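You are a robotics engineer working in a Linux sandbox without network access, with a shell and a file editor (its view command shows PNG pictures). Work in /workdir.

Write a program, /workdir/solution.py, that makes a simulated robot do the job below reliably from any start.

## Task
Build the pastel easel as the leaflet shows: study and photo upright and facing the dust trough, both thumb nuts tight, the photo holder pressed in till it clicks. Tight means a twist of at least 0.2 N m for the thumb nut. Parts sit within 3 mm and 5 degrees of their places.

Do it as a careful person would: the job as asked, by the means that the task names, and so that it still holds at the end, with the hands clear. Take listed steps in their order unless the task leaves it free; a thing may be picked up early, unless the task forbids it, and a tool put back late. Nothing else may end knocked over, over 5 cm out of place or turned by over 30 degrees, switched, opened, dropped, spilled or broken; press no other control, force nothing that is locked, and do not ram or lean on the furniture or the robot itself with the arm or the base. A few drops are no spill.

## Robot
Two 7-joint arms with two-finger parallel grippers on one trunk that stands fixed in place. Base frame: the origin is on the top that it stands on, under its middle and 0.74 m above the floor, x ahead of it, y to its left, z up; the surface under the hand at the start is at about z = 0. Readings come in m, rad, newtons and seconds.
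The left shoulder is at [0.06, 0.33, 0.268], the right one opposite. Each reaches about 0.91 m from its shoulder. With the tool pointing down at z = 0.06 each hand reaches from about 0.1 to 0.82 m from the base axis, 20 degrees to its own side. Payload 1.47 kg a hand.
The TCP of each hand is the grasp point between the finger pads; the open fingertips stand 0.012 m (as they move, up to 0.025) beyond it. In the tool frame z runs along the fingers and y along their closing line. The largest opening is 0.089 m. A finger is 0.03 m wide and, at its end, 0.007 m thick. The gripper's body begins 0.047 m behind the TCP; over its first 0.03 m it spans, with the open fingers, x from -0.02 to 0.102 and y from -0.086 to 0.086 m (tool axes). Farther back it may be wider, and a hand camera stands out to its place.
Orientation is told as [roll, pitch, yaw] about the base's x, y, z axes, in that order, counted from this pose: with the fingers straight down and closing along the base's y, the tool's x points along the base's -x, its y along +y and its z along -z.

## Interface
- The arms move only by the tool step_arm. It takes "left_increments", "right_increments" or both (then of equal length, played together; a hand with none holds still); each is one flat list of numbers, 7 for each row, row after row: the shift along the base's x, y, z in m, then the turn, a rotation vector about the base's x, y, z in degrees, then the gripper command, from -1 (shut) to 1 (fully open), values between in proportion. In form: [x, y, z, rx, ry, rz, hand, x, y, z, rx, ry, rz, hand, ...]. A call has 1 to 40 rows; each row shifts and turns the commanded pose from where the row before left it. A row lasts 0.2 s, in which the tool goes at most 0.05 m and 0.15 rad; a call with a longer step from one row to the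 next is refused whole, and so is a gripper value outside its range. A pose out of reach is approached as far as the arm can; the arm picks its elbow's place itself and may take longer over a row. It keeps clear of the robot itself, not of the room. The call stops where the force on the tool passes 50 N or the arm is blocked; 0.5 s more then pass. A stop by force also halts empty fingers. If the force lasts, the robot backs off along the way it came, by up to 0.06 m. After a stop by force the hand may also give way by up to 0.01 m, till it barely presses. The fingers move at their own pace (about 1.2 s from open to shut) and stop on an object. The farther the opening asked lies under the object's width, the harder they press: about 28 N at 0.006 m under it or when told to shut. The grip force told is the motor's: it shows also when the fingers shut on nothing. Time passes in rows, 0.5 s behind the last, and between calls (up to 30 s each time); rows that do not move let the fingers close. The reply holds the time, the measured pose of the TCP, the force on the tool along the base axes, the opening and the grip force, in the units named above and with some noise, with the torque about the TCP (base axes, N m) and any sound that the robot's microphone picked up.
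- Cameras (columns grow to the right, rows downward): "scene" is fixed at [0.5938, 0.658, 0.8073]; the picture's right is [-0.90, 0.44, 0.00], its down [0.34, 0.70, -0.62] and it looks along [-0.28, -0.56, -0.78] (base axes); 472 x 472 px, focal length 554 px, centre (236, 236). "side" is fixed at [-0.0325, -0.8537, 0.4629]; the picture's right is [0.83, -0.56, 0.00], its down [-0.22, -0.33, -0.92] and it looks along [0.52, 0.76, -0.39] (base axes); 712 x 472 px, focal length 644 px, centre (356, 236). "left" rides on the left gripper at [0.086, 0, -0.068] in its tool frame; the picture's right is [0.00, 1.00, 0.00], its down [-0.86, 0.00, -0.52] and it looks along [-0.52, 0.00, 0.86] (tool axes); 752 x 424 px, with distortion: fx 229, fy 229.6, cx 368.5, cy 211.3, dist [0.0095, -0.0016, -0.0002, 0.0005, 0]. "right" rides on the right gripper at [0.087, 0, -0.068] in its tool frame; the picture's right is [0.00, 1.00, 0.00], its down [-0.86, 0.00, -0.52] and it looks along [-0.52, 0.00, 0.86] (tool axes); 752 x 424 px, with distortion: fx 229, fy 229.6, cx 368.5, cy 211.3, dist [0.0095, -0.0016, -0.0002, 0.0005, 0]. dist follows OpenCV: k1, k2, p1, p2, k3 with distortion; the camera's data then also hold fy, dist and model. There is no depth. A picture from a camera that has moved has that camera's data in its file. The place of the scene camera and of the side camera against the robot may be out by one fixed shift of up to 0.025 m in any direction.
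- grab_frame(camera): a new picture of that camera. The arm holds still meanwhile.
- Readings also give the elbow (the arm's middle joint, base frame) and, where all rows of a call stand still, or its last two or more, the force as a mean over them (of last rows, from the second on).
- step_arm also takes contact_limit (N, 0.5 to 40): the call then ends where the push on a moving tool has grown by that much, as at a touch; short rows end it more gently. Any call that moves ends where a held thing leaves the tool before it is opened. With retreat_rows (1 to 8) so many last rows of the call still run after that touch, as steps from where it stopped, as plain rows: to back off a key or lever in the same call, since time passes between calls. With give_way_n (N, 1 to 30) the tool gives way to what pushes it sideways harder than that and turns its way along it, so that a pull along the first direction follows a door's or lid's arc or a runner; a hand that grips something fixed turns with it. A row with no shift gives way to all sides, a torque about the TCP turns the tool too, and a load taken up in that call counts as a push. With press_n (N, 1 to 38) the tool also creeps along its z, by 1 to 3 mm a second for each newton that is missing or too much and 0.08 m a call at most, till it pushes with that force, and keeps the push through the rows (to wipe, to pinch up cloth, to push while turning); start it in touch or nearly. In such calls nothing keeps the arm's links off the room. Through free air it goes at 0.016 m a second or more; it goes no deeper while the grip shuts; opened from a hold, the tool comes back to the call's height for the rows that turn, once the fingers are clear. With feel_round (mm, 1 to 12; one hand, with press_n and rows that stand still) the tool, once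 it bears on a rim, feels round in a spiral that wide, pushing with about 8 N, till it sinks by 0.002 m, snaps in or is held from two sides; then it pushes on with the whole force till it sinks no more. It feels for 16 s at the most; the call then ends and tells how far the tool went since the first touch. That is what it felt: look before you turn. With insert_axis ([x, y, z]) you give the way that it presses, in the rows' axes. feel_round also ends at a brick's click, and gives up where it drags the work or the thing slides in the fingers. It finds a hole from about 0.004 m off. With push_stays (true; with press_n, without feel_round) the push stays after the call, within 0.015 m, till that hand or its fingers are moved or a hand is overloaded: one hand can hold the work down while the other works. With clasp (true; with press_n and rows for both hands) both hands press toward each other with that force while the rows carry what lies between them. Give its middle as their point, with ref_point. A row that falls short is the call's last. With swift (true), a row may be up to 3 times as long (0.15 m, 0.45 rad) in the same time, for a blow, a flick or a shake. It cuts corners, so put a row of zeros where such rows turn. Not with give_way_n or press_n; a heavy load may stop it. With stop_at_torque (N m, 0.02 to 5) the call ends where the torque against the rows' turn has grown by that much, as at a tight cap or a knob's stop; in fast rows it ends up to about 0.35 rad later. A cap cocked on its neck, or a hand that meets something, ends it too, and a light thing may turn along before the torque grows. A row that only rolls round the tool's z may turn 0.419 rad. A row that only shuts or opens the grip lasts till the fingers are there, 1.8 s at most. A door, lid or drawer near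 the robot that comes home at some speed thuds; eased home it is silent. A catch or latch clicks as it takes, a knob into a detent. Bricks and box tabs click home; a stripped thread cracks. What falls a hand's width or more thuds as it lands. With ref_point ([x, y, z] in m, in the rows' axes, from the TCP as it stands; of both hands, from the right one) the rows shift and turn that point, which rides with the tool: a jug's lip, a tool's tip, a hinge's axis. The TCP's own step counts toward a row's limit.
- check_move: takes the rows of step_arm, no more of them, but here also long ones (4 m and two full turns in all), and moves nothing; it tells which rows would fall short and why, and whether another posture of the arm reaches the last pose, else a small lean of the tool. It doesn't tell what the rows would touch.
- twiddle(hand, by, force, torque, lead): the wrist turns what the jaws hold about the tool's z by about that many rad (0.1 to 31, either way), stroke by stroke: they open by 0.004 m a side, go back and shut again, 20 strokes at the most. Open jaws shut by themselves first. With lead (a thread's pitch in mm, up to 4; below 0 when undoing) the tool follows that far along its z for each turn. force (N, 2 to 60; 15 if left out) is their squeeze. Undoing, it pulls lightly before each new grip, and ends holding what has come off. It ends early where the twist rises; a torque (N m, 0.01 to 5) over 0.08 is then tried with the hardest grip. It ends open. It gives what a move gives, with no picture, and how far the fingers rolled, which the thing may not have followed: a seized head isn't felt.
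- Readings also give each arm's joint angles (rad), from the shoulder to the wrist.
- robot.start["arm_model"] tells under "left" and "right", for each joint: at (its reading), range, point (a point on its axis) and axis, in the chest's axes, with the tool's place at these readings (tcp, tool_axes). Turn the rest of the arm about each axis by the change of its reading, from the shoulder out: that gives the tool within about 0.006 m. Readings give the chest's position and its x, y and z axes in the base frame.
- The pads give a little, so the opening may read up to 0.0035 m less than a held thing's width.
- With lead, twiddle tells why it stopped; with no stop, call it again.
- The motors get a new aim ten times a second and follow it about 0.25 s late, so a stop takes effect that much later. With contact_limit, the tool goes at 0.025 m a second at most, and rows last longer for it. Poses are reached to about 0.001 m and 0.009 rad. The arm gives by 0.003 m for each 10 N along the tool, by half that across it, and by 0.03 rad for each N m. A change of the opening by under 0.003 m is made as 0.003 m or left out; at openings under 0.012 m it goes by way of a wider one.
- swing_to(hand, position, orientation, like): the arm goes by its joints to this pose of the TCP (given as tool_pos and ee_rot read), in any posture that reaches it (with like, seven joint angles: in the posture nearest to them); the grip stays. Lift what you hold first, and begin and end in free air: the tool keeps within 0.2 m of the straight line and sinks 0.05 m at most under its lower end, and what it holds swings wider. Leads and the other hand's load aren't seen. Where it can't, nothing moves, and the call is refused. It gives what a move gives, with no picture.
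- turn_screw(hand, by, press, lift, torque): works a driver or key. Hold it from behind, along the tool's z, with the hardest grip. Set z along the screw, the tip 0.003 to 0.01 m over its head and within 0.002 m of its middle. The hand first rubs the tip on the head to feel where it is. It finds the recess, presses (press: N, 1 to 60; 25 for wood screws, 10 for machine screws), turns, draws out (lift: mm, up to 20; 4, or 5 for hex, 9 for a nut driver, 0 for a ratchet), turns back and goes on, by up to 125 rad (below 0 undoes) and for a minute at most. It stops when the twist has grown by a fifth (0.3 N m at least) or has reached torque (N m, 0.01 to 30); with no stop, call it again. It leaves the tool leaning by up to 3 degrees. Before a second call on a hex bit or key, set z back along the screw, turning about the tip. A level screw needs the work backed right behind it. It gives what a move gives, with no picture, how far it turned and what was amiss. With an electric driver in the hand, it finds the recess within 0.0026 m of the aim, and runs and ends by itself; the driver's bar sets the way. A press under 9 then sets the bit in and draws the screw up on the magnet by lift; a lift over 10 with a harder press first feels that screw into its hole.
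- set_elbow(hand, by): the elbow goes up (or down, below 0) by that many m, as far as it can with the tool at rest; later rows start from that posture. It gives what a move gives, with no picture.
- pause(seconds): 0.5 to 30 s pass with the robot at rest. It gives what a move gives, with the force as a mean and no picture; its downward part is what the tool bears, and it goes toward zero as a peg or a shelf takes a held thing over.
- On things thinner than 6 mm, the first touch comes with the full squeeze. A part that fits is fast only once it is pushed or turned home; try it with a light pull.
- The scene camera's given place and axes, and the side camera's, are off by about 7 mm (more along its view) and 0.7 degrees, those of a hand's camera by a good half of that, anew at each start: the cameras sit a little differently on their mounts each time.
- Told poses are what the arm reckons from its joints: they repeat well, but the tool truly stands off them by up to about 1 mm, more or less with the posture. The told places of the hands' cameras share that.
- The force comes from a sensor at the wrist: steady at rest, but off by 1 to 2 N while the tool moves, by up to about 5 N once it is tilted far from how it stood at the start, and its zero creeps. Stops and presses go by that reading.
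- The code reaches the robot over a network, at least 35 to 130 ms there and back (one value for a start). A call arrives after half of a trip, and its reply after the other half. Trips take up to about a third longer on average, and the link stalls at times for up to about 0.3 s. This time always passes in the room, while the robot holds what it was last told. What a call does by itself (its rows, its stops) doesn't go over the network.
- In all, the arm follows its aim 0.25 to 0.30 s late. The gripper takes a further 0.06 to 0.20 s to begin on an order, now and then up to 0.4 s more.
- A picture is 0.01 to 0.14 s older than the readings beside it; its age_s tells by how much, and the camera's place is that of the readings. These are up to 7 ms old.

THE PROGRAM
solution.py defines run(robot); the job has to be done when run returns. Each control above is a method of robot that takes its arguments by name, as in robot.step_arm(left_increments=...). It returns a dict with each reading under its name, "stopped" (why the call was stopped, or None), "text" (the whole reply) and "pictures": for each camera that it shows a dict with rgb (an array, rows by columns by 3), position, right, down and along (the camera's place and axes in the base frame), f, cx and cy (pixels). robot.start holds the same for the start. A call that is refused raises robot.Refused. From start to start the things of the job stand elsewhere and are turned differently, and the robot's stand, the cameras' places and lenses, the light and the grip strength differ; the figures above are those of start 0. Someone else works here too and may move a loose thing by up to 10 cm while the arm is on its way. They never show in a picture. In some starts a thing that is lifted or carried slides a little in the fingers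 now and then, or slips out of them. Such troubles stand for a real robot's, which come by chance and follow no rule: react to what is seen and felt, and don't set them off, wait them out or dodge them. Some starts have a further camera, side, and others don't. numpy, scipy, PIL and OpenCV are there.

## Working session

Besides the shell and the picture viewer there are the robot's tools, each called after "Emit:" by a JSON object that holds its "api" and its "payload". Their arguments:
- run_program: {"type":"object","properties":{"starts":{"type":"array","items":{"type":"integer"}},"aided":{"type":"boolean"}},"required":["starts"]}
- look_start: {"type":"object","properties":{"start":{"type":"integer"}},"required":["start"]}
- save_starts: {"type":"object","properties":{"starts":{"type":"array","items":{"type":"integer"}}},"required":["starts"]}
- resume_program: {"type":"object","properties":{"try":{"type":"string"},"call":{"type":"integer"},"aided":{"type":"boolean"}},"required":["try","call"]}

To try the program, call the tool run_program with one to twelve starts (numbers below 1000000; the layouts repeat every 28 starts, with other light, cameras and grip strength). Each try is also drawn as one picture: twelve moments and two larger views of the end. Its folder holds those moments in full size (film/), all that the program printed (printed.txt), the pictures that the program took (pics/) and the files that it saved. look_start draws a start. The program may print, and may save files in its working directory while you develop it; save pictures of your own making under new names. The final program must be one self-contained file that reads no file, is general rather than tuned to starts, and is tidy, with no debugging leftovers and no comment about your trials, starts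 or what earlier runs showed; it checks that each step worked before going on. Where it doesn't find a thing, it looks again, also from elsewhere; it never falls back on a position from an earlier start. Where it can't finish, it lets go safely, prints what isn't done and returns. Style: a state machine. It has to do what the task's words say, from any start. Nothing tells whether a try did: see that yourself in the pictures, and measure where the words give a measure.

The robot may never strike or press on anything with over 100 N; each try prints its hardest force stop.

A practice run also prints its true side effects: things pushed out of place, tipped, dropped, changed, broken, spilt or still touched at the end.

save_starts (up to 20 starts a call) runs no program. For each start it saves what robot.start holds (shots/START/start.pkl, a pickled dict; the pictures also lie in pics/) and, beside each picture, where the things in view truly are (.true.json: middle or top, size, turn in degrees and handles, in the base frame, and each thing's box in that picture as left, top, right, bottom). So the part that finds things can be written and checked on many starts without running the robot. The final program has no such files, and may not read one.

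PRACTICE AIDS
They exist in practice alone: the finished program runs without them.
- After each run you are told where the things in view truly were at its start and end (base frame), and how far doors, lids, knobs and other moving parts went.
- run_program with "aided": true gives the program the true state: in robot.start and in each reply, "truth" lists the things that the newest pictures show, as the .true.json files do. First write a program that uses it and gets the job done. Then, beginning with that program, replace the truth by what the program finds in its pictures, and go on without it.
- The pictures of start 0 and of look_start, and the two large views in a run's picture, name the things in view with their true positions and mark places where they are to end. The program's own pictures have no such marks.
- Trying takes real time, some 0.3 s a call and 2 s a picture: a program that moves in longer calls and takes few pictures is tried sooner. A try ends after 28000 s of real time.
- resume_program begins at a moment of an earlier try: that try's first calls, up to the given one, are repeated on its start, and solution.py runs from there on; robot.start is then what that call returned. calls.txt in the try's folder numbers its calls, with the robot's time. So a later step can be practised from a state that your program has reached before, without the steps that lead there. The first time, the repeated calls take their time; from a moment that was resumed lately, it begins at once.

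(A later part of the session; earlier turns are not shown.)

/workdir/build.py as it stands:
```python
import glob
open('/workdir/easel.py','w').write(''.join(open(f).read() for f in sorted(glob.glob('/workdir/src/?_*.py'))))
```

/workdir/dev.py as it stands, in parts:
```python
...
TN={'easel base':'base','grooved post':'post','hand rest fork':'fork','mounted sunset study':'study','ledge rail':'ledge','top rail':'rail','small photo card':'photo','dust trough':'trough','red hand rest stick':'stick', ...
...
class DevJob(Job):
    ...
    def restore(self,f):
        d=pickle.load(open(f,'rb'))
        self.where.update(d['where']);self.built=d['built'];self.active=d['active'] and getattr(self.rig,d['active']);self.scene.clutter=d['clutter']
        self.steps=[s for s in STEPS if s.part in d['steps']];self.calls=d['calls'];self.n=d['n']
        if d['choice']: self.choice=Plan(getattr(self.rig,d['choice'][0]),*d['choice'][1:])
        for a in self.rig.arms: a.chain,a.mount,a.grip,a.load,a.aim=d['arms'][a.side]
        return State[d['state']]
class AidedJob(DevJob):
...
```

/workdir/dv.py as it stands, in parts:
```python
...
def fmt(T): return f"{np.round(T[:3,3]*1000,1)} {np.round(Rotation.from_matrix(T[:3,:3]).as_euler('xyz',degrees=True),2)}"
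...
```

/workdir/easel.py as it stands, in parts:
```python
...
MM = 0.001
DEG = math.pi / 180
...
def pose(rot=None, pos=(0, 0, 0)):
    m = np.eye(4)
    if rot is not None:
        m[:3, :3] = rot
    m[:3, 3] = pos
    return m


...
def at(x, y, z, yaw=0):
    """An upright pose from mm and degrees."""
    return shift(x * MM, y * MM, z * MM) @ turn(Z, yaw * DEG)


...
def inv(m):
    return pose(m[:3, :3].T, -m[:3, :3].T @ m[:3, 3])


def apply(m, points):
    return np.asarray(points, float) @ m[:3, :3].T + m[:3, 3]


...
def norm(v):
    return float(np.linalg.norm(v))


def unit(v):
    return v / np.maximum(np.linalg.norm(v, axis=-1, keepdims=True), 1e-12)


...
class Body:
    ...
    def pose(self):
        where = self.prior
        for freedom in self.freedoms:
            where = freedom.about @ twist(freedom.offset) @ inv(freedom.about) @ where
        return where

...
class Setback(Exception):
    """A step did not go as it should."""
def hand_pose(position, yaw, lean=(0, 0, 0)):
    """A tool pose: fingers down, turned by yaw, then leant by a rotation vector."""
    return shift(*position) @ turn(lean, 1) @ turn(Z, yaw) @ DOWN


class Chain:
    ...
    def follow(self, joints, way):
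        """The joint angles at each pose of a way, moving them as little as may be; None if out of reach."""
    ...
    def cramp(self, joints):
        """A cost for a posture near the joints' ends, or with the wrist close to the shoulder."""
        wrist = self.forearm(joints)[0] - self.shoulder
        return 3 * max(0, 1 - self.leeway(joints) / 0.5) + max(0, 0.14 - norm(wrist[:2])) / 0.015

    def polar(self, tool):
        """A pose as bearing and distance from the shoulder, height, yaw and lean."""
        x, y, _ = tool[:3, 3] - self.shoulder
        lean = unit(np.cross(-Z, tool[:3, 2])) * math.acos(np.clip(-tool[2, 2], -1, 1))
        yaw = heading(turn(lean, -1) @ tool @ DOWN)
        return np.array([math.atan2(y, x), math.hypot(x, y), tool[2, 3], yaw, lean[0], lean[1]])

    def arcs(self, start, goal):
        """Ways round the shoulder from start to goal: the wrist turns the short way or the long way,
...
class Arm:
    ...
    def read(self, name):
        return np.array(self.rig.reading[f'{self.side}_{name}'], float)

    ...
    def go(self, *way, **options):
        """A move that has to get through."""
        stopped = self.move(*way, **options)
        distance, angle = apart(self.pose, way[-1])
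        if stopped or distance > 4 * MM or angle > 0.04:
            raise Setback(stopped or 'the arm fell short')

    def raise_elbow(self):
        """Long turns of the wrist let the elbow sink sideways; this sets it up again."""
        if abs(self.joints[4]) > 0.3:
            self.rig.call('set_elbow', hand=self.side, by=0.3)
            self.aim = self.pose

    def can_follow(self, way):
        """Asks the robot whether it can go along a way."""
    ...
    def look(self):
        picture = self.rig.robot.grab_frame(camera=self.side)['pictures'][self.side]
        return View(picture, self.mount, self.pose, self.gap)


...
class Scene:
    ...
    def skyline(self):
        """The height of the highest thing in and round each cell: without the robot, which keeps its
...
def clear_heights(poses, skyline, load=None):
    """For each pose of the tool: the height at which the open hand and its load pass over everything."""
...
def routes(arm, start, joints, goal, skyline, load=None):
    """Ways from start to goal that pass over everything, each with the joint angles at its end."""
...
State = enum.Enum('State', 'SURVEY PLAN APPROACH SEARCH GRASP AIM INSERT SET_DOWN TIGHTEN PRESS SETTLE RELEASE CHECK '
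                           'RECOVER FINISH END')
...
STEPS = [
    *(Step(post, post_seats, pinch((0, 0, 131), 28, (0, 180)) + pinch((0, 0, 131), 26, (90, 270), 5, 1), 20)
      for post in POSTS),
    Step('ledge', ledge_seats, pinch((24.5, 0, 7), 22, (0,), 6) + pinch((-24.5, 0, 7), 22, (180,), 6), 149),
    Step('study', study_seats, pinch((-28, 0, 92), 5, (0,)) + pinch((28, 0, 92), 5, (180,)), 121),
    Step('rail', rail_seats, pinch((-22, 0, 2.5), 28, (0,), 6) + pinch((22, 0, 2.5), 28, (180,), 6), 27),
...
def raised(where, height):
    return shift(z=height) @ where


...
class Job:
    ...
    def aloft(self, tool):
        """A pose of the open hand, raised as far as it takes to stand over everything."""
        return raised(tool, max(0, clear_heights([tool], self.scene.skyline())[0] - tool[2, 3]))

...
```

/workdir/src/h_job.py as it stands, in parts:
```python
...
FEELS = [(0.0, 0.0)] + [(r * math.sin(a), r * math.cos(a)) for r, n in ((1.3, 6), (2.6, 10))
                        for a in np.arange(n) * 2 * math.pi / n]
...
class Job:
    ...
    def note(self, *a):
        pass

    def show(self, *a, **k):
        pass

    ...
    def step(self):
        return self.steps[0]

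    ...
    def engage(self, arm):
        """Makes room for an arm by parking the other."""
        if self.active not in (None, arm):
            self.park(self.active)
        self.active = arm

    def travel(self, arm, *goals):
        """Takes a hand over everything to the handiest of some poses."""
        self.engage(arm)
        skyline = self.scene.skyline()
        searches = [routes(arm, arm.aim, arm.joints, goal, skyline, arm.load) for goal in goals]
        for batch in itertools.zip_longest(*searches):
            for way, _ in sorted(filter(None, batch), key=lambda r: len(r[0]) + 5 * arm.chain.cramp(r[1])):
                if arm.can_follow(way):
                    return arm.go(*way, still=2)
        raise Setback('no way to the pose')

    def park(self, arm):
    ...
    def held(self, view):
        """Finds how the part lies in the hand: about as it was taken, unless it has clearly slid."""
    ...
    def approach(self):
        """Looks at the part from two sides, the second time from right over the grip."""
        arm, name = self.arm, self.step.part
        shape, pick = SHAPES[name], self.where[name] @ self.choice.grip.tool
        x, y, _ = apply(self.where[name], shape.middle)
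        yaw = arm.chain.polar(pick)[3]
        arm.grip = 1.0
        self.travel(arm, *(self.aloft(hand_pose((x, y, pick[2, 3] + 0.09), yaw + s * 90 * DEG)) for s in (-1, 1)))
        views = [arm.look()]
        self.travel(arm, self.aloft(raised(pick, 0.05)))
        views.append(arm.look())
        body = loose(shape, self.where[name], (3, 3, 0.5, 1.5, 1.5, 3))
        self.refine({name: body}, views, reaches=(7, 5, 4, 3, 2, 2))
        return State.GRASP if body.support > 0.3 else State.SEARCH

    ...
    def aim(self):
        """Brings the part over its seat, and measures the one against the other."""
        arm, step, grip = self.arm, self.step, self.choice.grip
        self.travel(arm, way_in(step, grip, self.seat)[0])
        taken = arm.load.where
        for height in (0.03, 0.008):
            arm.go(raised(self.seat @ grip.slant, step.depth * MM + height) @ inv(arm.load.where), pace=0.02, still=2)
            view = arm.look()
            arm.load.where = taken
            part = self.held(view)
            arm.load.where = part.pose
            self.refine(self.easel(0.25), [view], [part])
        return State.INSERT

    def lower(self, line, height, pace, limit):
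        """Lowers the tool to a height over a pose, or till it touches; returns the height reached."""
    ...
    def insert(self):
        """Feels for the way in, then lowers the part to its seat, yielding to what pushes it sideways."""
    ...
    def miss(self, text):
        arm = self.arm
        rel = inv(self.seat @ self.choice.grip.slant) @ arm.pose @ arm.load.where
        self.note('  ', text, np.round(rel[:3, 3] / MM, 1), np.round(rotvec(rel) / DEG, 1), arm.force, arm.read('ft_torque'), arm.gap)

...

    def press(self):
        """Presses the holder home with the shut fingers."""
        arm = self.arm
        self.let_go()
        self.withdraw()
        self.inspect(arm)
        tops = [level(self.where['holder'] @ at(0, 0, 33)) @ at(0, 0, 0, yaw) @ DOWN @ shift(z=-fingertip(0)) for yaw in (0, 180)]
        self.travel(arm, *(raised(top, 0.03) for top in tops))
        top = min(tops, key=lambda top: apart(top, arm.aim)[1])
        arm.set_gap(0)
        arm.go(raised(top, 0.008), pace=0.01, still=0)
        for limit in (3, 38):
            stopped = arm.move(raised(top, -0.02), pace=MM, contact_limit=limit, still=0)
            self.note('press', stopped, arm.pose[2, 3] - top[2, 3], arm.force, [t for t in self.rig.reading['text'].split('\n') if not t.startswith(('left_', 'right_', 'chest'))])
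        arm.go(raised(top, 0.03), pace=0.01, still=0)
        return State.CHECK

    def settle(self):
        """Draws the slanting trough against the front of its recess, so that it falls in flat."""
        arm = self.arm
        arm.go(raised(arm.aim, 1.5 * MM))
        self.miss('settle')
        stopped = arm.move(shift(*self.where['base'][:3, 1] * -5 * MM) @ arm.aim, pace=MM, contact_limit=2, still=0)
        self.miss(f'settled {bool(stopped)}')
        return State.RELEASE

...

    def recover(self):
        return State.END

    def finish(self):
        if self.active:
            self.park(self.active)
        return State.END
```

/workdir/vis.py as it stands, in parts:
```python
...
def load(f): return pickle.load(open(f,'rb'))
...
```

```bash
cd /workdir && for s in 10 11 2 18 24; do echo "--- $s"; grep -h -A1 '^      \*' runs/015_start$s/log.txt | grep '\*' | cut -c1-130; done
```

```text
--- 10
      *post 1  sup 0.80 n  85 off [-0.1 -0.3 -0.2  0.   0.2 -0. ] err [-0.9 -0.2  0.2] yaw -0.7 tilt 0.1/0 
      *post 1  sup 0.87 n  84 off [-1.2 -0.3  0.2  0.1  0.8 -0. ] err [-1.4 -0.2 -0.2] yaw -0.7 tilt 0.7/0
      *post 1  sup 0.82 n  85 off [-0.2 -0.2 -0.2  0.1  0.  -0. ] err [-1.1 -0.2  1. ] yaw -0.7 tilt 0.1/0 
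      *post 1  sup 0.83 n  85 off [-1.  -0.2  0.1  0.1  1.  -0. ] err [-1.1 -0.2  0.7] yaw -0.7 tilt 0.9/0
      *post 2  sup 0.82 n  84 off [-1.   0.4 -0.4 -0.2  0.5  0. ] err [0.  0.8 0.1] yaw 0.3 tilt 0.9/1 
      *post 2  sup 0.88 n  81 off [-1.9  0.4  0.2 -0.2  0.9  0.1] err [-0.5  0.8 -0.5] yaw 0.3 tilt 1.3/1
      *post 2  sup 0.82 n  82 off [-1.   0.2 -0.3 -0.2  0.5  0. ] err [0.1 0.8 0.8] yaw 0.3 tilt 0.2/0 
      *post 2  sup 0.81 n  82 off [-1.4  0.2  0.2 -0.1  1.8  0. ] err [0.7 0.9 0.2] yaw 0.3 tilt 1.5/0
      *ledge   sup 0.80 n  49 off [-0.2 -0.   0.2 -0.  -0.2  0.2] err [-0.9 -0.1 -0.6] yaw -0.0 tilt 0.0/1 
      *ledge   sup 0.76 n  47 off [-3.8 -0.   0.  -0.  -0.5  0.2] err [-4.7 -0.  -0.6] yaw -0.0 tilt 0.3/1
      *ledge   sup 0.81 n  49 off [ 0.  -0.   0.2 -0.  -0.1  0.1] err [-0.8 -0.3 -0.6] yaw -0.0 tilt 0.2/1 
      *ledge   sup 0.83 n  47 off [-1.4 -0.1  0.8 -0.   0.1  0.2] err [-2.1 -0.2 -1. ] yaw -0.1 tilt 0.3/1
      *study   sup 0.87 n  76 off [-1.3  0.3 -0.2 -0.1  0.   0.1] err [0.6 0.6 0.8] yaw -0.3 tilt 0.3/0 
      *study   sup 0.64 n  56 off [  4.6  -0.6 -14.7   0.1   1.5  -0.2] err [ 7.8  1.5 14.6] yaw 0.0 tilt 1.3/0
      *study   sup 0.86 n  62 off [-0.2  0.2 -0.   0.   0.1 -0. ] err [2.2 0.  0.6] yaw 0.4 tilt 0.1/0 
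      *study   sup 0.88 n  61 off [-0.8  0.2 -1.7  0.   0.7 -0. ] err [2.1 0.  2. ] yaw 0.4 tilt 0.7/0
      *rail    sup 0.65 n  87 off [-0.1 -0.2  0.  -0.  -0.1  0.2] err [ 0.3  0.3 -0.2] yaw -0.2 tilt 0.2/1 
      *rail    sup 0.79 n  90 off [ 1.2 -0.2 -0.9 -0.  -0.2  0.2] err [1.6 0.3 0.7] yaw -0.2 tilt 0.2/1
      *rail    sup 0.75 n  93 off [ 0.5 -0.1 -0.1 -0.  -0.1  0.2] err [0.  0.9 0.6] yaw 0.3 tilt 0.1/1 
      *rail    sup 0.85 n  90 off [ 1.1 -0.1 -0.5 -0.  -0.   0.2] err [0.7 0.9 1. ] yaw 0.3 tilt 0.2/1
      *nut 1   sup 0.80 n  52 off [0.8 0.2 0.3 0.  0.1 0. ] err [ 0.3  0.4 -0.7] yaw -0.3 tilt 0.3/0 
      *nut 1   sup 0.86 n  50 off [ 0.8  0.3  0.4  0.   1.5 -0. ] err [ 0.5  0.3 -0.9] yaw -0.3 tilt 1.7/0
      *nut 1   sup 0.79 n  52 off [0.8 0.2 0.3 0.  0.1 0. ] err [-0.3  0.6 -0.2] yaw -0.4 tilt 0.2/0 
      *nut 1   sup 0.85 n  50 off [ 0.9  0.3  0.2 -0.   1.5  0. ] err [ 0.   0.5 -0.1] yaw -0.4 tilt 1.5/0
      *nut 2   sup 0.72 n  46 off [-1.2 -0.4 -0.1  0.   0.   0. ] err [-0.2 -0.2  0.8] yaw -0.4 tilt 0.2/1 
      *nut 2   sup 0.87 n  46 off [-2.6 -0.5  1.3  0.   0.   0. ] err [-1.6 -0.1 -0.5] yaw -0.4 tilt 0.1/1
      *nut 2   sup 0.87 n  42 off [-1.1 -0.1  0.   0.   0.1  0. ] err [-1.3  0.3 -0.4] yaw 0.1 tilt 0.2/1 
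      *nut 2   sup 0.92 n  39 off [-2.  -0.1  0.9  0.   0.2  0. ] err [-2.2  0.3 -1.2] yaw 0.1 tilt 0.3/1
      *holder  sup 0.86 n  34 off [-0.2 -0.   0.2 -0.  -0.   0. ] err [-0.2 -0.3  0.6] yaw 0.5 tilt 0.2/1 
      *holder  sup 0.94 n  36 off [-1.6 -0.   1.9 -0.  -0.5  0. ] err [-2.4 -0.4  0.5] yaw 0.5 tilt 0.3/1
      *holder  sup 0.87 n  34 off [-0.2 -0.1  0.2  0.  -0.   0. ] err [-0.3 -0.4  1.2] yaw -0.1 tilt 0.2/1 
      *holder  sup 0.94 n  36 off [-1.6 -0.1  1.9 -0.   0.1  0. ] err [-2.5 -0.5  1. ] yaw -0.1 tilt 0.3/1
--- 11
      *post 1  sup 0.73 n  82 off [-0.5  0.1  0.1  0.1  0.  -0. ] err [-0.9 -0.2  0.1] yaw -0.3 tilt 0.2/0 
      *post 1  sup 0.85 n  82 off [-1.5  0.  -0.2  0.   0.5  0. ] err [-1.4 -0.2  0.4] yaw -0.3 tilt 0.3/0
      *post 1  sup 0.85 n  82 off [-1.1  0.  -0.3  0.   0.2 -0. ] err [-0.7 -0.1  0.2] yaw -0.3 tilt 0.1/0 
      *post 1  sup 0.77 n  84 off [-1.1  0.  -0.1  0.   1.   0. ] err [-0.1 -0.1 -0.1] yaw -0.3 tilt 0.9/0
      *post 2  sup 0.72 n 102 off [-0.6  0.   0.2 -0.2  0.   0. ] err [-0.5 -0.5 -0.2] yaw -0.1 tilt 0.3/0 
      *post 2  sup 0.81 n 106 off [-1.9 -0.1 -0.2 -0.3  0.6  0.1] err [-1.2 -0.4  0.1] yaw -0.1 tilt 0.8/0
      *post 2  sup 0.80 n 103 off [-0.9 -0.1 -0.3 -0.1  0.3  0. ] err [-0.4 -0.4  0.7] yaw -0.1 tilt 0.3/0 
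      *post 2  sup 0.82 n 105 off [-1.7 -0.3 -0.  -0.3  0.6  0.1] err [-0.9 -0.3  0.4] yaw -0.1 tilt 0.7/0
      *ledge   sup 0.76 n  50 off [-0.6 -0.8  0.  -0.  -0.4  0.1] err [-1.5  1.2  0. ] yaw -0.6 tilt 0.2/1 
      *ledge   sup 0.83 n  50 off [-0.1 -0.9  0.2 -0.  -0.8  0.1] err [-1.   1.2 -0.3] yaw -0.6 tilt 0.7/1
      *ledge   sup 0.82 n  50 off [-0.7 -0.6 -0.  -0.  -0.3  0.1] err [-1.2  0.5 -0.2] yaw -0.1 tilt 0.3/1 
      *ledge   sup 0.86 n  50 off [-0.5 -0.7  0.  -0.  -0.6  0.1] err [-1.1  0.5 -0.3] yaw -0.1 tilt 0.6/1
      *study   sup 0.70 n  56 off [ 0.1  0.3  0.1 -0.1 -0.1  0.2] err [ 2.4 -0.4 -0.6] yaw -0.0 tilt 0.1/1 
      *study   sup 0.71 n  63 off [-0.8  0.3  8.4  0.   2.4  0.3] err [  3.5  -0.1 -10.1] yaw -0.2 tilt 2.4/1
      *study   sup 0.78 n  56 off [ 0.3  0.2  0.1  0.1 -0.   0.1] err [2.5 0.4 0.2] yaw -0.0 tilt 0.1/1 
      *study   sup 0.85 n  63 off [-0.7  0.2  7.3  0.2  1.7  0.2] err [ 2.8  0.4 -7.8] yaw -0.1 tilt 1.7/1
      *rail    sup 0.87 n 105 off [ 0.2 -0.4  0.2  0.   0.1 -0. ] err [0.1 1.  0.5] yaw -0.2 tilt 0.2/0 
      *rail    sup 0.88 n 105 off [ 0.2 -0.4  0.1  0.   0.1 -0. ] err [0.1 1.1 0.6] yaw -0.1 tilt 0.2/0
      *rail    sup 0.85 n 110 off [ 0.1 -0.6  0.1  0.   0.1  0. ] err [0.4 0.3 0.9] yaw -0.2 tilt 0.2/0 
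      *rail    sup 0.87 n 110 off [ 0.1 -0.6  0.2  0.   0.1 -0. ] err [0.4 0.3 0.8] yaw -0.2 tilt 0.2/0
      *nut 1   sup 0.86 n  50 off [-0.8 -0.2 -0.1  0.   0.  -0. ] err [-1.1  0.3  0.4] yaw -0.0 tilt 0.3/1 
      *nut 1   sup 0.87 n  50 off [-1.  -0.2  0.   0.   0.3 -0. ] err [-1.2  0.3  0.2] yaw -0.0 tilt 0.3/1
      *nut 1   sup 0.84 n  50 off [-0.9 -0.2 -0.2  0.   0.  -0. ] err [-0.2  0.   0.2] yaw -0.5 tilt 0.3/1 
      *nut 1   sup 0.85 n  50 off [-0.9 -0.2 -0.2  0.   0.4 -0. ] err [-0.1  0.   0.3] yaw -0.5 tilt 0.1/1
      *nut 2   sup 0.84 n  51 off [-1.1  0.1 -0.1 -0.   0.  -0. ] err [-1.2 -0.3  0.2] yaw 0.3 tilt 0.3/1 
      *nut 2   sup 0.86 n  51 off [-1.5  0.1  0.2 -0.   0.4 -0. ] err [-1.5 -0.4 -0.1] yaw 0.3 tilt 0.6/1
      *nut 2   sup 0.84 n  51 off [-0.9 -0.1 -0.1 -0.   0.1  0. ] err [-0.5 -0.1 -0.1] yaw 0.3 tilt 0.3/1 
      *nut 2   sup 0.87 n  50 off [-1.1 -0.2  0.2  0.   0.6  0. ] err [-0.6 -0.1 -0.3] yaw 0.3 tilt 0.7/1
      *holder  sup 0.80 n  45 off [-0.2  0.  -0.   0.  -0.1 -0. ] err [-0.3  0.3 -1.5] yaw -0.0 tilt 0.2/1 
      *holder  sup 0.83 n  46 off [-1.7 -0.   2.1 -0.  -1.7  0. ] err [ 0.2  0.4 -4.2] yaw -0.1 tilt 1.8/1
      *holder  sup 0.80 n  45 off [-0.1  0.  -0.   0.  -0.1 -0. ] err [ 0.2  0.4 -1.1] yaw 0.5 tilt 0.2/1 
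      *holder  sup 0.83 n  47 off [-1.5 -0.   2.  -0.  -1.7  0. ] err [ 0.8  0.4 -3.6] yaw 0.4 tilt 1.7/1
--- 2
      *post 1  sup 0.85 n  82 off [-0.8 -0.3 -0.  -0.   0.3 -0. ] err [-1.1  0.5  1. ] yaw 0.4 tilt 0.4/0 
      *post 1  sup 0.86 n  87 off [-1.4 -0.4  0.4 -0.   0.5  0. ] err [-1.5  0.5  0.6] yaw 0.4 tilt 0.6/0
      *post 1  sup 0.83 n  82 off [-0.8 -0.2 -0.4  0.1  0.4 -0. ] err [-1.   0.3  1. ] yaw 0.4 tilt 0.3/0 
      *post 1  sup 0.76 n  86 off [-1.  -0.4 -0.1  0.   1.2 -0. ] err [-0.5  0.3  0.7] yaw 0.4 tilt 1.1/0
      *post 2  sup 0.83 n  84 off [-0.4  0.2 -0.2 -0.3  0.2  0. ] err [-1.1 -0.3  0.4] yaw -0.6 tilt 0.4/0 
      *post 2  sup 0.82 n  98 off [-0.6  0.6 -0.1 -0.1  0.3  0. ] err [-1.3 -0.5  0.2] yaw -0.5 tilt 0.5/0
      *post 2  sup 0.83 n  84 off [-0.6  0.3 -0.4 -0.   0.2  0. ] err [-0.7  0.   0.7] yaw -0.5 tilt 0.0/0 
      *post 2  sup 0.83 n  84 off [-0.5  0.4 -0.5 -0.   0.2  0. ] err [-0.6 -0.   0.8] yaw -0.5 tilt 0.0/0
      *ledge   sup 0.79 n  46 off [-1.  -0.2 -0.1 -0.  -0.4  0.3] err [-0.2  0.  -0.9] yaw -0.6 tilt 0.6/0 
      *ledge   sup 0.85 n  45 off [-2.4  0.1 -0.9  0.   0.9  0.6] err [-1.5 -0.3  0.4] yaw -0.9 tilt 0.7/0
      *ledge   sup 0.71 n  46 off [-0.8  0.  -0.1 -0.  -0.2  0.3] err [ 0.3 -0.1 -1. ] yaw -0.1 tilt 0.1/1 
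      *ledge   sup 0.80 n  45 off [-2.  -0.   0.7 -0.  -0.6  0.4] err [-1.  -0.1 -1.9] yaw -0.1 tilt 0.4/1
      *study   sup 0.76 n  62 off [-0.4 -0.  -0.   0.  -0.   0.2] err [ 0.3  0.  -0.7] yaw -0.6 tilt 0.1/0 
      *study   sup 0.86 n  61 off [-1.  -0.3  2.2  0.1  1.7  0.2] err [ 0.9  0.3 -3.7] yaw -0.6 tilt 1.7/0
      *study   sup 0.79 n  74 off [-0.3 -0.1 -0.   0.   0.1  0.2] err [ 0.4  0.6 -0.5] yaw -0.1 tilt 0.2/0 
      *study   sup 0.85 n  61 off [-0.8 -0.2  2.   0.   1.3  0.2] err [ 0.9  0.8 -3.1] yaw -0.2 tilt 1.3/0
      *rail    sup 0.84 n  80 off [-0.4 -0.3 -0.4  0.  -0.2  0.4] err [-0.3  0.7 -0. ] yaw -0.0 tilt 0.2/1 
      *rail    sup 0.85 n  80 off [-0.4 -0.3 -0.6  0.  -0.2  0.5] err [-0.2  0.7  0.1] yaw -0.0 tilt 0.2/1
      *rail    sup 0.86 n  86 off [ 0.1  0.  -0.4 -0.  -0.2  0.4] err [-0.1  0.6  0.1] yaw -0.1 tilt 0.4/0 
      *rail    sup 0.88 n  83 off [ 0.1  0.  -0.4 -0.  -0.2  0.4] err [-0.1  0.6  0.2] yaw -0.1 tilt 0.3/0
      *nut 1   sup 0.71 n  40 off [-0.7 -0.1  0.   0.   0.  -0. ] err [-0.3  0.3  0. ] yaw 0.4 tilt 0.1/0 
      *nut 1   sup 0.80 n  40 off [-1.5  0.   0.4 -0.   2.4 -0. ] err [-0.5  0.2 -0.4] yaw 0.4 tilt 2.3/0
      *nut 1   sup 0.77 n  40 off [-0.1 -0.1  0.1  0.   0.   0. ] err [-0.6  0.3 -0.2] yaw 0.3 tilt 0.2/0 
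      *nut 1   sup 0.83 n  40 off [-0.4 -0.1 -0.2  0.   3.5 -0. ] err [-0.3  0.3  0.2] yaw 0.3 tilt 3.3/0
      *nut 2   sup 0.71 n  41 off [-0.3  0.1  0.  -0.  -0.  -0. ] err [-1.   0.1 -0.2] yaw 0.8 tilt 0.1/1 
      *nut 2   sup 0.74 n  40 off [  3.3   0.2  -0.5  -0.  -10.5  -0. ] err [-0.1  0.   1.1] yaw 1.3 tilt 10.5/1
      *nut 2   sup 0.72 n  43 off [-0.2  0.3  0.1 -0.  -0.  -0. ] err [-1.  -0.4  0. ] yaw 0.3 tilt 0.2/1 
      *nut 2   sup 0.69 n  32 off [ 2.1  0.3 -0.1 -0.  -6.4 -0. ] err [-0.2 -0.5  0.7] yaw 0.4 tilt 6.3/1
      *holder  sup 0.92 n  32 off [-0.1 -0.   0.1 -0.  -0.   0. ] err [-1.  -0.4  1. ] yaw -1.1 tilt 0.2/0 
      *holder  sup 0.94 n  32 off [-1.  -0.   0.8 -0.   1.3  0. ] err [-1.8 -0.4  0.8] yaw -1.1 tilt 1.2/0
      *holder  sup 0.93 n  32 off [-0.3 -0.   0.  -0.  -0.   0. ] err [-1.1 -0.2  0.5] yaw -1.1 tilt 0.2/0 
      *holder  sup 0.94 n  32 off [-1.2 -0.   0.7 -0.   1.2  0. ] err [-1.9 -0.2  0.3] yaw -1.1 tilt 1.1/0
--- 18
      *post 1  sup 0.80 n  82 off [ 0.4  0.2 -0.  -0.  -0.1  0. ] err [-1.2  0.   0.3] yaw -0.3 tilt 0.2/0 
      *post 1  sup 0.81 n  82 off [-1.4  0.3  0.8 -0.   0.7  0. ] err [-2.3 -0.  -0.6] yaw -0.3 tilt 0.9/0
      *post 1  sup 0.79 n  82 off [ 0.1 -0.1 -0.1 -0.  -0.  -0. ] err [-1.4  0.1 -0.2] yaw -0.3 tilt 0.1/0 
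      *post 1  sup 0.72 n  82 off [ 0.4 -0.2  0.1  0.1  0.8  0. ] err [-0.4  0.2 -0.4] yaw -0.3 tilt 0.9/0
      *post 2  sup 0.79 n  85 off [-0.9 -0.1 -0.2  0.2  0.4 -0. ] err [-2.1 -0.2  0.5] yaw 0.4 tilt 0.5/0 
      *post 2  sup 0.84 n  86 off [-2.  -0.   0.5  0.2  0.8 -0. ] err [-2.9 -0.2 -0.3] yaw 0.4 tilt 1.0/0
      *post 2  sup 0.75 n  85 off [-1.2 -0.1 -0.2  0.2  0.2 -0. ] err [-2.2 -0.2  0.6] yaw 0.3 tilt 0.5/0 
      *post 2  sup 0.80 n  85 off [-2.1 -0.1  0.6  0.2  1.2 -0. ] err [-2.3 -0.2 -0.2] yaw 0.3 tilt 1.5/0
      *ledge   sup 0.86 n  48 off [-0.7 -0.1 -0.1 -0.  -0.2  0.3] err [-1.7  0.1  0.1] yaw -0.5 tilt 0.2/1 
      *ledge   sup 0.86 n  46 off [-2.2 -0.1  0.4 -0.  -0.1  0.3] err [-3.3  0.1 -0.4] yaw -0.5 tilt 0.1/1
      *ledge   sup 0.87 n  48 off [-0.7  0.1  0.  -0.  -0.2  0.2] err [-2.   0.8 -0.3] yaw -0.5 tilt 0.1/1 
      *ledge   sup 0.86 n  46 off [-2.   0.1  0.7 -0.  -0.3  0.2] err [-3.3  0.8 -1. ] yaw -0.5 tilt 0.1/1
      *study   sup 0.91 n  59 off [-0.   0.1  0.   0.   0.   0. ] err [0.3 0.4 0.6] yaw 0.4 tilt 0.3/0 
      *study   sup 0.93 n  60 off [-0.2  0.1  2.6  0.   0.   0. ] err [ 0.2  0.3 -2. ] yaw 0.4 tilt 0.3/0
      *study   sup 0.92 n  60 off [ 0.1  0.   0.1  0.  -0.   0.1] err [ 0.5  0.3 -0. ] yaw 0.3 tilt 0.2/0 
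      *study   sup 0.93 n  60 off [-0.   0.1  2.1  0.1 -0.   0. ] err [ 0.3  0.3 -2.1] yaw 0.3 tilt 0.2/0
      *rail    sup 0.78 n  83 off [ 0.2  0.1 -0.4  0.  -0.   0.1] err [0.3 0.5 0.8] yaw -0.5 tilt 0.2/0 
      *rail    sup 0.78 n  86 off [-0.1  0.2 -1.3 -0.   0.9  0.2] err [0.1 0.3 1.3] yaw -0.6 tilt 0.8/0
      *rail    sup 0.89 n  83 off [-0.6  0.2 -0.5  0.   0.   0.1] err [-1.2  0.1 -0.1] yaw -0.0 tilt 0.3/0 
      *rail    sup 0.90 n  81 off [-0.6  0.2 -0.7  0.   0.   0.1] err [-1.2  0.1  0.1] yaw -0.0 tilt 0.3/0
      *nut 1   sup 0.89 n  45 off [-0.8  0.5 -0.1  0.   0.   0. ] err [-0.6 -1.2  0.3] yaw 0.1 tilt 0.2/1 
      *nut 1   sup 0.90 n  45 off [-1.3  0.5  0.4 -0.  -0.2  0. ] err [-1.1 -1.2 -0.2] yaw 0.1 tilt 0.3/1
      *nut 1   sup 0.88 n  45 off [-0.6  0.4  0.1  0.   0.   0. ] err [-0.9 -0.4 -0.3] yaw 0.1 tilt 0.1/1 
      *nut 1   sup 0.89 n  45 off [-1.2  0.5  0.7  0.  -0.2  0. ] err [-1.6 -0.5 -1. ] yaw 0.1 tilt 0.2/1
      *nut 2   sup 0.73 n  50 off [-0.3  0.3  0.2  0.   0.1 -0. ] err [-0.6  1.  -0.3] yaw 0.8 tilt 0.2/0 
      *nut 2   sup 0.82 n  45 off [-0.6  0.4  0.3 -0.   1.7 -0. ] err [-0.6  0.9 -0.5] yaw 0.8 tilt 1.7/0
      *nut 2   sup 0.76 n  51 off [ 0.   0.1  0.2  0.   0.1 -0. ] err [-0.1  0.6 -0.5] yaw 0.8 tilt 0.2/0 
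      *nut 2   sup 0.79 n  50 off [-0.2  0.1  0.3  0.   1.6 -0. ] err [-0.1  0.6 -0.6] yaw 0.8 tilt 1.6/0
--- 24
      *post 1  sup 0.73 n  85 off [-0.1 -0.1  0.7 -0.1 -0.3  0. ] err [-0.6  0.8  2.3] yaw 0.5 tilt 0.6/1 
      *post 1  sup 0.79 n  82 off [-2.2  0.   2.8 -0.   0.3  0. ] err [-2.2  0.7  0.1] yaw 0.5 tilt 0.1/1
      *post 1  sup 0.75 n  85 off [ 0.2 -0.   0.6 -0.  -0.2  0. ] err [-0.1  0.4  1.8] yaw 0.4 tilt 0.1/0 
      *post 1  sup 0.72 n  82 off [-2.2  0.1  3.6  0.   1.5  0. ] err [-1.1  0.4 -1.1] yaw 0.4 tilt 1.8/0
      *post 2  sup 0.80 n  80 off [-0.   0.1 -0.5  0.2  0.4 -0. ] err [-0.5  0.   0.9] yaw 0.6 tilt 0.8/1 
      *post 2  sup 0.83 n  85 off [-1.7  0.2  0.2  0.3  1.4 -0. ] err [-1.5 -0.   0.2] yaw 0.6 tilt 1.7/1
      *post 2  sup 0.74 n  80 off [-0.2  0.1 -0.5  0.2  0.3  0. ] err [-0.6 -0.2  0.4] yaw 0.6 tilt 0.3/1 
      *post 2  sup 0.81 n  82 off [-1.   0.2 -0.2  0.2  1.8 -0. ] err [-0.2 -0.3  0. ] yaw 0.6 tilt 1.6/1
      *ledge   sup 0.75 n  51 off [-0.3 -0.7 -0.  -0.  -0.1  0.1] err [-0.7  1.  -0.1] yaw 0.3 tilt 0.0/1 
      *ledge   sup 0.78 n  51 off [-0.2 -0.8  0.  -0.  -0.2  0.1] err [-0.6  1.  -0.2] yaw 0.3 tilt 0.1/1
      *ledge   sup 0.57 n  49 off [-0.3 -0.5 -0.3 -0.   0.   0.3] err [-0.8  1.1 -0.1] yaw 0.1 tilt 0.1/1 
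      *ledge   sup 0.76 n  51 off [-1.9 -0.9 -1.  -0.   1.2  0.3] err [-2.3  1.5  1.1] yaw 0.1 tilt 1.3/1
```

```bash
cd /workdir && tail -5 runs/015_start18/calls.txt; cat plantest.py why.py; cat dv.py vis.py
```

```text
272 743.2 s grab_frame
273 744.5 s set_elbow
274 744.8 s check_move
275 750.1 s step_arm
276 750.2 s grab_frame
import sys,time
from dev import *
class Fake:
    class Refused(Exception): pass
    def __init__(s,n): s.start=pickle.load(open(f'/workdir/shots/{n}/start.pkl','rb'))
class J(Job):
    def note(s,*a): s.out.append(f'{a[1]}:{a[2]}{a[3][0]}{a[4]}')
def parked(job,arm):
    r=next(routes(arm,arm.aim,arm.joints,hand_pose((0.25,0.62*arm.sign,0.36),arm.sign*200*DEG),job.scene.skyline()))
    arm.aim=r[0][-1];job.rig.reading[arm.side+'_joint angles']=r[1]
for n in map(int,sys.argv[1:]):
    job=J(Fake(n));job.out=[];t=truth_all(n);t0=time.time()
    job.where.update(fill(truth_where(t)));job.scene.clutter=truth_clutter(t)
    for a in job.rig.arms: parked(job,a)
    while job.steps:
        try: job.plan();seat=job.seat
        except Setback as e:
            job.out.append('!!'+job.step.part); job.choice=Plan(None,None,0 if '2' not in job.step.part else -1);seat=job.seat
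        if job.step.depth==0: job.out.append(str(seat[:2,3].round(2)))
        job.where[job.step.part]=seat;job.steps.pop(0)
    print(n,' '.join(job.out),f'{time.time()-t0:.0f}s',flush=True)
import sys
sys.argv,args=sys.argv[:1],sys.argv[1:]
from plantest import *
def gaps(scene,hand,poses,but):
    names=[n for n in scene.where if n not in but]+['trunk','colL','colR']
    g={n:min(distance_between(hand,p,*s,0.02) for p in poses) for n,s in zip(names,scene.solids(but))}
    g['table']=min(apply(p,hand.coarse)[:,2].min() for p in poses)
    return ' '.join(f'{n}:{v*1000:.0f}' for n,v in g.items() if v<0.008)
for a in args:
    n,part=a.split(':');n=int(n)
    job=J(Fake(n));job.out=[];t=truth_all(n)
    job.where.update(fill(truth_where(t)));job.scene.clutter=truth_clutter(t)
    for a in job.rig.arms: parked(job,a)
    print('---',n,part,'base',fmt(job.where['base']),'part',fmt(job.where[part]))
    while job.step.part!=part:
        job.choice=Plan(None,None,0 if '2' not in job.step.part else -1);job.where[job.step.part]=job.seat;job.steps.pop(0)
    if os.environ.get('ASIDE'): job.steps.insert(0,job.step_aside());print([x[:2,3].round(2) for x in job.step.seats(0)])
    sc=job.scene;sky=sc.skyline()
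    for i,grip in enumerate(job.step.grips[:12]):
        hand,pick=hand_shape(round(grip.opening/MM)),job.where[part]@grip.tool
        if pick[2,2]>-0.5: continue
        print(i,'pick',gaps(sc,hand,straight(raised(pick,0.2),pick),[part]))
        for k,seat in list(enumerate(job.step.seats(job.where)))[:int(os.environ.get('NS',4))]:
            way=way_in(job.step,grip,seat);o=[]
            for arm in job.rig.arms:
                fetch=next(routes(arm,arm.aim,arm.joints,pick,sky),None)
                carry=fetch and next(routes(arm,pick,fetch[1],way[0],sky,Load(part,inv(grip.tool))),None)
                enter=carry and arm.chain.follow(carry[1],way)
                o.append('nofetch' if not fetch else 'nocarry' if not carry else 'noenter' if not enter else ' '.join(f'{arm.chain.cramp(j):.1f}/{sc.forearm_crowding(arm.chain.forearm(j)):.1f}' for j in (fetch[1],carry[1],enter[-1])))
            print('   seat',k,gaps(sc,hand,way,[part]),o)
from easel import *
from vis import load,gam,up,sheet,rect
from devlib import rpy2R
NOM=shift(0.0867,0,-0.068)@turn(Y,-31.13*DEG)@turn(Z,90*DEG)
def mkview(f,mounts,hand=None):
    d=load(f);pic=d['pic'];rd=d['read']
    if 'left_tool_pos' not in rd:
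        v=View(pic,mounts[hand]);v.tool=v.told@inv(NOM);v.fingers=finger_shape(89);return v
    hand=hand or d['hand'] or min(('left','right'),key=lambda h:norm(np.array(rd[h+'_tool_pos'])-pic['position']))
    return View(pic,mounts[hand],pose(rpy2R(rd[hand+'_ee_rot']),rd[hand+'_tool_pos']),rd[hand+'_finger_gap'])
def draw(view,bodies,others=(),s=2,crop=None,g=0.7):
    im=gam(up(view.rgb[:,:,::-1].astype(np.uint8),s),g)
    alluv=[]
    for b in bodies:
        p,n,dk=visible_edges(b,view,list(bodies)+list(others))
        if len(p)<3: continue
        uv=view.project(apply(b.world(view),p));alluv.append(uv)
        m,c=find_edges(view,uv,n,dk,2)
        for (u,v),mm,cc in zip(uv,m,c):
            col=(0,255,0) if abs(mm)<0.6 and cc>0.4 else (0,255,255) if cc>0.4 and abs(mm)<1.2 else (0,0,255)
            cv2.circle(im,(int(round(((u+.5)*s-.5)*16)),int(round(((v+.5)*s-.5)*16))),16,col,-1,cv2.LINE_AA,4)
    if crop and alluv:
        a=np.concatenate(alluv);lo=np.maximum((a.min(0)-crop)*s,0).astype(int);hi=((a.max(0)+crop)*s).astype(int)
        im=im[lo[1]:hi[1],lo[0]:hi[0]]
    return im[::-1,::-1]
def fmt(T): return f"{np.round(T[:3,3]*1000,1)} {np.round(Rotation.from_matrix(T[:3,:3]).as_euler('xyz',degrees=True),2)}"
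def fo(o): return np.round(o/([MM]*3+[DEG]*3),2)
def tune(make,params,body,views,others=(),rounds=3):
    """least squares on shape params"""
    params=dict(params)
    for it in range(rounds):
        body.shape=make(**params); 
        if body.spread is not None: fit([body],views,others,reaches=(3,2,2))
        A=[];b=[];W=[]
        for v in views:
            where=body.world(v);eye=apply(inv(where),v.camera[:3,3])
            p,n,dk=visible_edges(body,v,others)
            if len(p)<3: continue
            o0=body.shape.outline(eye)[:,0]
            idx=np.array([np.abs(o0-x).sum(1).argmin() for x in p])
            uv=v.project(apply(where,p));m,c=find_edges(v,uv,n,dk,3 if it==0 else 2)
            cols=[]
            for k in params:
                for e in (1e-3,-1e-3):
                    o1=make(**{**params,k:params[k]+e}).outline(eye)[:,0] if (k,e,id(v)) else None
                    if len(o1)==len(o0): break
                cols.append(((v.project(apply(where,o1[idx]))-uv)*n).sum(1)/e if len(o1)==len(o0) else np.zeros(len(p)))
            A.append(np.array(cols).T);b.append(m);W.append(c/(1+(m/0.8)**2))
        A=np.concatenate(A);b=np.concatenate(b);W=np.concatenate(W)
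        H=A.T@(A*W[:,None])+np.eye(len(params))*0.1
        d=np.linalg.solve(H,A.T@(W*b))
        for k,x in zip(params,d): params[k]+=x
    body.shape=make(**params)
    return {k:round(float(x),2) for k,x in params.items()}
def loadfit(f):
    tag,bs,where,vs=load(f)[:4]; views=[]
    for rgb,told,focal,centre,dist,off,tool,gap in vs:
        m=Freedom((5,5,5,.6,.6,.6));m.offset=off
        v=View(dict(rgb=rgb,right=told[:3,0],down=told[:3,1],along=told[:3,2],position=told[:3,3],f=focal[0],fy=focal[1],cx=centre[0],cy=centre[1],dist=dist),m,tool,gap)
        views.append(v)
    return tag,bs,where,views
def zoom(view,point,half,s=6,g=0.6):
    u,v=view.project(np.array(point)).round().astype(int)
    im=cv2.copyMakeBorder(view.rgb[:,:,::-1].astype(np.uint8),300,300,300,300,cv2.BORDER_CONSTANT)
    return gam(up(im[v+300-half:v+300+half,u+300-half:u+300+half],s),g)[::-1,::-1]
import cv2,numpy as np,pickle
def load(f): return pickle.load(open(f,'rb'))
def proj(pic,P):
    P=np.asarray(P,float)
    Rm=np.array([pic['right'],pic['down'],pic['along']])
    Q=(P-pic['position'])@Rm.T
    x=Q[...,0]/Q[...,2];y=Q[...,1]/Q[...,2]
    if 'dist' in pic:
        k1,k2,p1,p2,k3=pic['dist'];r2=x*x+y*y
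        s=1+k1*r2+k2*r2*r2+k3*r2**3
        x,y=x*s+2*p1*x*y+p2*(r2+2*x*x),y*s+p1*(r2+2*y*y)+2*p2*x*y
    return np.stack([pic['cx']+pic['f']*x,pic['cy']+pic.get('fy',pic['f'])*y],-1)
def rect(pic,o,u,v,w,h,res):
    """o centre, u right, v down"""
    a=(np.arange(int(w/res))+.5)*res-w/2;b=(np.arange(int(h/res))+.5)*res-h/2
    P=np.array(o)+a[None,:,None]*np.array(u)+b[:,None,None]*np.array(v)
    uv=proj(pic,P).astype(np.float32)
    return cv2.remap(pic['rgb'],uv[...,0],uv[...,1],cv2.INTER_CUBIC)[:,:,::-1]
def gam(im,g=0.7): return (255*(im/255.)**g).astype(np.uint8)
def sheet(ims,cols,out='tmp/a.png'):
    h=max(i.shape[0] for i in ims);w=max(i.shape[1] for i in ims)
    ims=[cv2.copyMakeBorder(np.ascontiguousarray(i),0,h-i.shape[0],0,w-i.shape[1],cv2.BORDER_CONSTANT) for i in ims]
    while len(ims)%cols: ims.append(np.zeros_like(ims[0]))
    cv2.imwrite(out,np.vstack([np.hstack(ims[i:i+cols]) for i in range(0,len(ims),cols)]))
def up(im,s): return cv2.resize(np.ascontiguousarray(im),None,fx=s,fy=s,interpolation=cv2.INTER_CUBIC)
```

```bash
cd /workdir
cat > st.py <<'EOF'
"""load a saved state offline"""
from dev import *
class Fake:
    class Refused(Exception): pass
    def __init__(s,n): s.start=pickle.load(open(f'/workdir/shots/{n%28}/start.pkl','rb'))
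def load_state(f):
    n=int(f.split('start')[-1].split('/')[0])
    job=DevJob(Fake(n));job.note=lambda *a:print(*a);job.restore(f)
    return job
EOF
python - <<'EOF'
from st import *
job=load_state('runs/015_start18/states/0276_RECOVER.pkl')
arm=job.arm
pick=job.where['holder']@job.choice.grip.tool
print(fmt(pick),pick[:3,2],fmt(arm.aim))
g=job.aloft(raised(pick,0.05));print(fmt(g))
d=pickle.load(open('runs/015_start18/pics/'+sorted(os.listdir('runs/015_start18/pics'))[-1],'rb')) if 0 else None
sky=job.scene.skyline()
j0=np.array(job.rig.robot.start['left_joint angles'])
a0=job.rig.left.pose
r=next(routes(arm,a0,j0,arm.aim,sky));print(r[1])
for arc in arm.chain.arcs(arm.aim,g):
    needed=clear_heights(arc,sky);print(needed.round(2))
    print([arm.chain.follow(r[1],arc[:k+1]) is not None for k in range(len(arc))])
print([x[1] for x in routes(arm,a0,j0,pick,sky)])
EOF
```

```text
[164.7 415.9  30.3] [180. -45. -74.] [ 0.195 -0.68  -0.707] [171.  394.  120.3] [179.99  -0.    16.01]
[164.7 415.9  80.3] [180. -45. -74.]
[ 0.219 -1.909 -0.789  3.159 -0.785  1.897  0.512]
[0.06 0.06 0.07 0.07 0.07 0.07 0.08 0.08 0.08 0.08 0.08 0.08 0.08 0.08 0.08 0.07 0.07 0.07]
[True, True, True, False, False, False, False, False, False, False, False, False, False, False, False, False, False, False]
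[0.06 0.06 0.06 0.06 0.07 0.07 0.07 0.07 0.07 0.07 0.07 0.07 0.07 0.07 0.07 0.07 0.07 0.07 0.07 0.08 0.08 0.08 0.08 0.08 0.08 0.09 0.09 0.09 0.09 0.09 0.09
 0.09 0.09 0.09 0.09 0.09 0.08 0.08 0.08 0.07 0.07]
[True, True, True, True, True, True, True, True, True, True, True, True, True, True, True, True, True, True, True, True, True, True, True, True, True, True, True, True, True, True, True, False, False, False, False, False, False, False, False, False, False]
[0.06 0.06 0.06 0.06 0.11 0.12 0.12 0.12 0.12 0.13 0.13 0.13 0.13 0.13 0.13 0.13 0.13 0.13 0.13 0.13 0.12 0.12 0.12 0.12 0.07 0.07]
[True, True, True, True, True, True, True, True, True, True, True, True, True, True, True, True, True, True, True, True, True, True, True, True, True, True]
[0.06 0.06 0.06 0.06 0.11 0.11 0.12 0.12 0.12 0.11 0.11 0.11 0.11 0.11 0.11 0.11 0.12 0.12 0.12 0.12 0.12 0.12 0.13 0.13 0.13 0.13 0.13 0.14 0.14 0.14 0.14
 0.14 0.14 0.14 0.14 0.09 0.1  0.1  0.1  0.1  0.11 0.11 0.11 0.12 0.12 0.12 0.12 0.07 0.07]
[True, True, True, True, True, True, True, True, True, True, True, True, True, True, True, True, True, True, True, True, True, True, True, True, True, True, True, True, True, True, True, False, False, False, False, False, False, False, False, False, False, False, False, False, False, False, False, False, False]
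[array([ 0.014, -0.946, -1.723,  2.89 , -0.651,  1.147, -2.065]), array([ 0.039, -0.717, -1.658,  2.913, -0.428,  1.03 , -2.254])]
```

```bash
cd /workdir && python - <<'EOF'
import re
p='src/h_job.py';s=open(p).read()
s=s.replace('''        """Takes a hand over everything to the handiest of some poses."""
        self.engage(arm)
        skyline = self.scene.skyline()
        searches = [routes(arm, arm.aim, arm.joints, goal, skyline, arm.load) for goal in goals]
        for batch in itertools.zip_longest(*searches):
            for way, _ in sorted(filter(None, batch), key=lambda r: len(r[0]) + 5 * arm.chain.cramp(r[1])):
                if arm.can_follow(way):
                    return arm.go(*way, still=2)
        raise Setback('no way to the pose')
''','''        """Takes a hand over everything to the handiest of some poses, if need be by way of an easy posture."""
        self.engage(arm)
        if not self.reach(arm, goals):
            self.note('UNWIND')
            self.reach(arm, [hand_pose((0.36, 0.33 * arm.sign, 0.34), arm.sign * yaw * DEG) for yaw in (180, 120, 240)])
            arm.raise_elbow()
            if not self.reach(arm, goals):
                raise Setback('there is no way to the pose')

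    def reach(self, arm, goals):
        skyline = self.scene.skyline()
        searches = [routes(arm, arm.aim, arm.joints, goal, skyline, arm.load) for goal in goals]
        for batch in itertools.zip_longest(*searches):
            for way, _ in sorted(filter(None, batch), key=lambda r: len(r[0]) + 5 * arm.chain.cramp(r[1])):
                if arm.can_follow(way):
                    arm.go(*way, still=2)
                    return True
        return False
''')
s=s.replace('''        x, y, _ = apply(self.where[name], shape.middle)
        yaw = arm.chain.polar(pick)[3]
''','''        out = (apply(self.where[name], shape.middle) - arm.chain.shoulder)[:2]
        x, y = arm.chain.shoulder[:2] + unit(out) * max(norm(out), 0.2)
        yaw = arm.chain.polar(pick)[3]
''')
s=s.replace('''        return State.INSERT

    def lower''','''        return State.PRESS if step.then is State.PRESS else State.INSERT

    def lower''')
a=s.index('    def press(self):');b=s.index('    def settle(self):')
s=s[:a]+'''    def press(self):
        """Pushes the holder's peg home."""
        arm, depth = self.arm, self.step.depth * MM
        for dx, dy in FEELS[:7]:
            line = self.seat @ at(dx, dy, 0) @ inv(arm.load.where)
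            arm.go(raised(line, depth + 3 * MM), pace=0.01, still=2)
            self.miss(f'aim {dx:.1f} {dy:.1f}')
            touch = self.lower(line, 0, MM, 2)
            for limit in (8, 16, 24, 32, 39):
                height = self.lower(line, -8 * MM, MM, limit)
            self.held(arm.look())
            if height < touch - 5 * MM:
                return State.RELEASE
        raise Setback('the holder does not go in')

'''+s[b:]
open(p,'w').write(s)
s=open('dev.py').read()
s+='''
    def recover(self):
        name=self.step.part;arm=self.arm
        if arm.load and arm.gap>0.5*arm.load.width:
            self.note('still held');return State.END
        arm.load=None;arm.grip=1.0
        x,y,z=arm.pose[:3,3];views=[]
        try:
            for k in (0,1,2):
                self.travel(arm,*(self.aloft(hand_pose((max(x,.27),y,0.27),arm.sign*(60+120*k+d)*DEG)) for d in (0,30)));views.append(arm.look())
        except Setback as e: self.note('nolook',e)
        self.show('drop',[],views)
        for t in self.truth or []:
            if TN.get(t['name'])==name.split()[0]: self.note('DROPPED',t['name'],t['centre'],t['yaw'],t['tilt'],'hand',(x,y,z))
        needs={'post':'ledge study rail nut holder photo','rail':'nut holder photo','holder':'photo','fork':'stick','ledge':'study'}.get(name.split()[0],'').split()
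        self.steps=[s for s in self.steps if s.part!=name and s.part.split()[0] not in needs]
        for n in [name]: self.where.pop(n,None)
        return State.PLAN if self.steps else State.FINISH
'''
open('dev.py','w').write(s)
EOF
python build.py && cat > solution.py <<'EOF'
import sys
sys.path.insert(0,'/workdir')
from dev import *
def run(robot):
    job=AidedJob(robot)
    job.steps=[s for s in STEPS if 'nut' not in s.part]
    job.run()
EOF
python -c "import solution"
```

```text
(no output)
```

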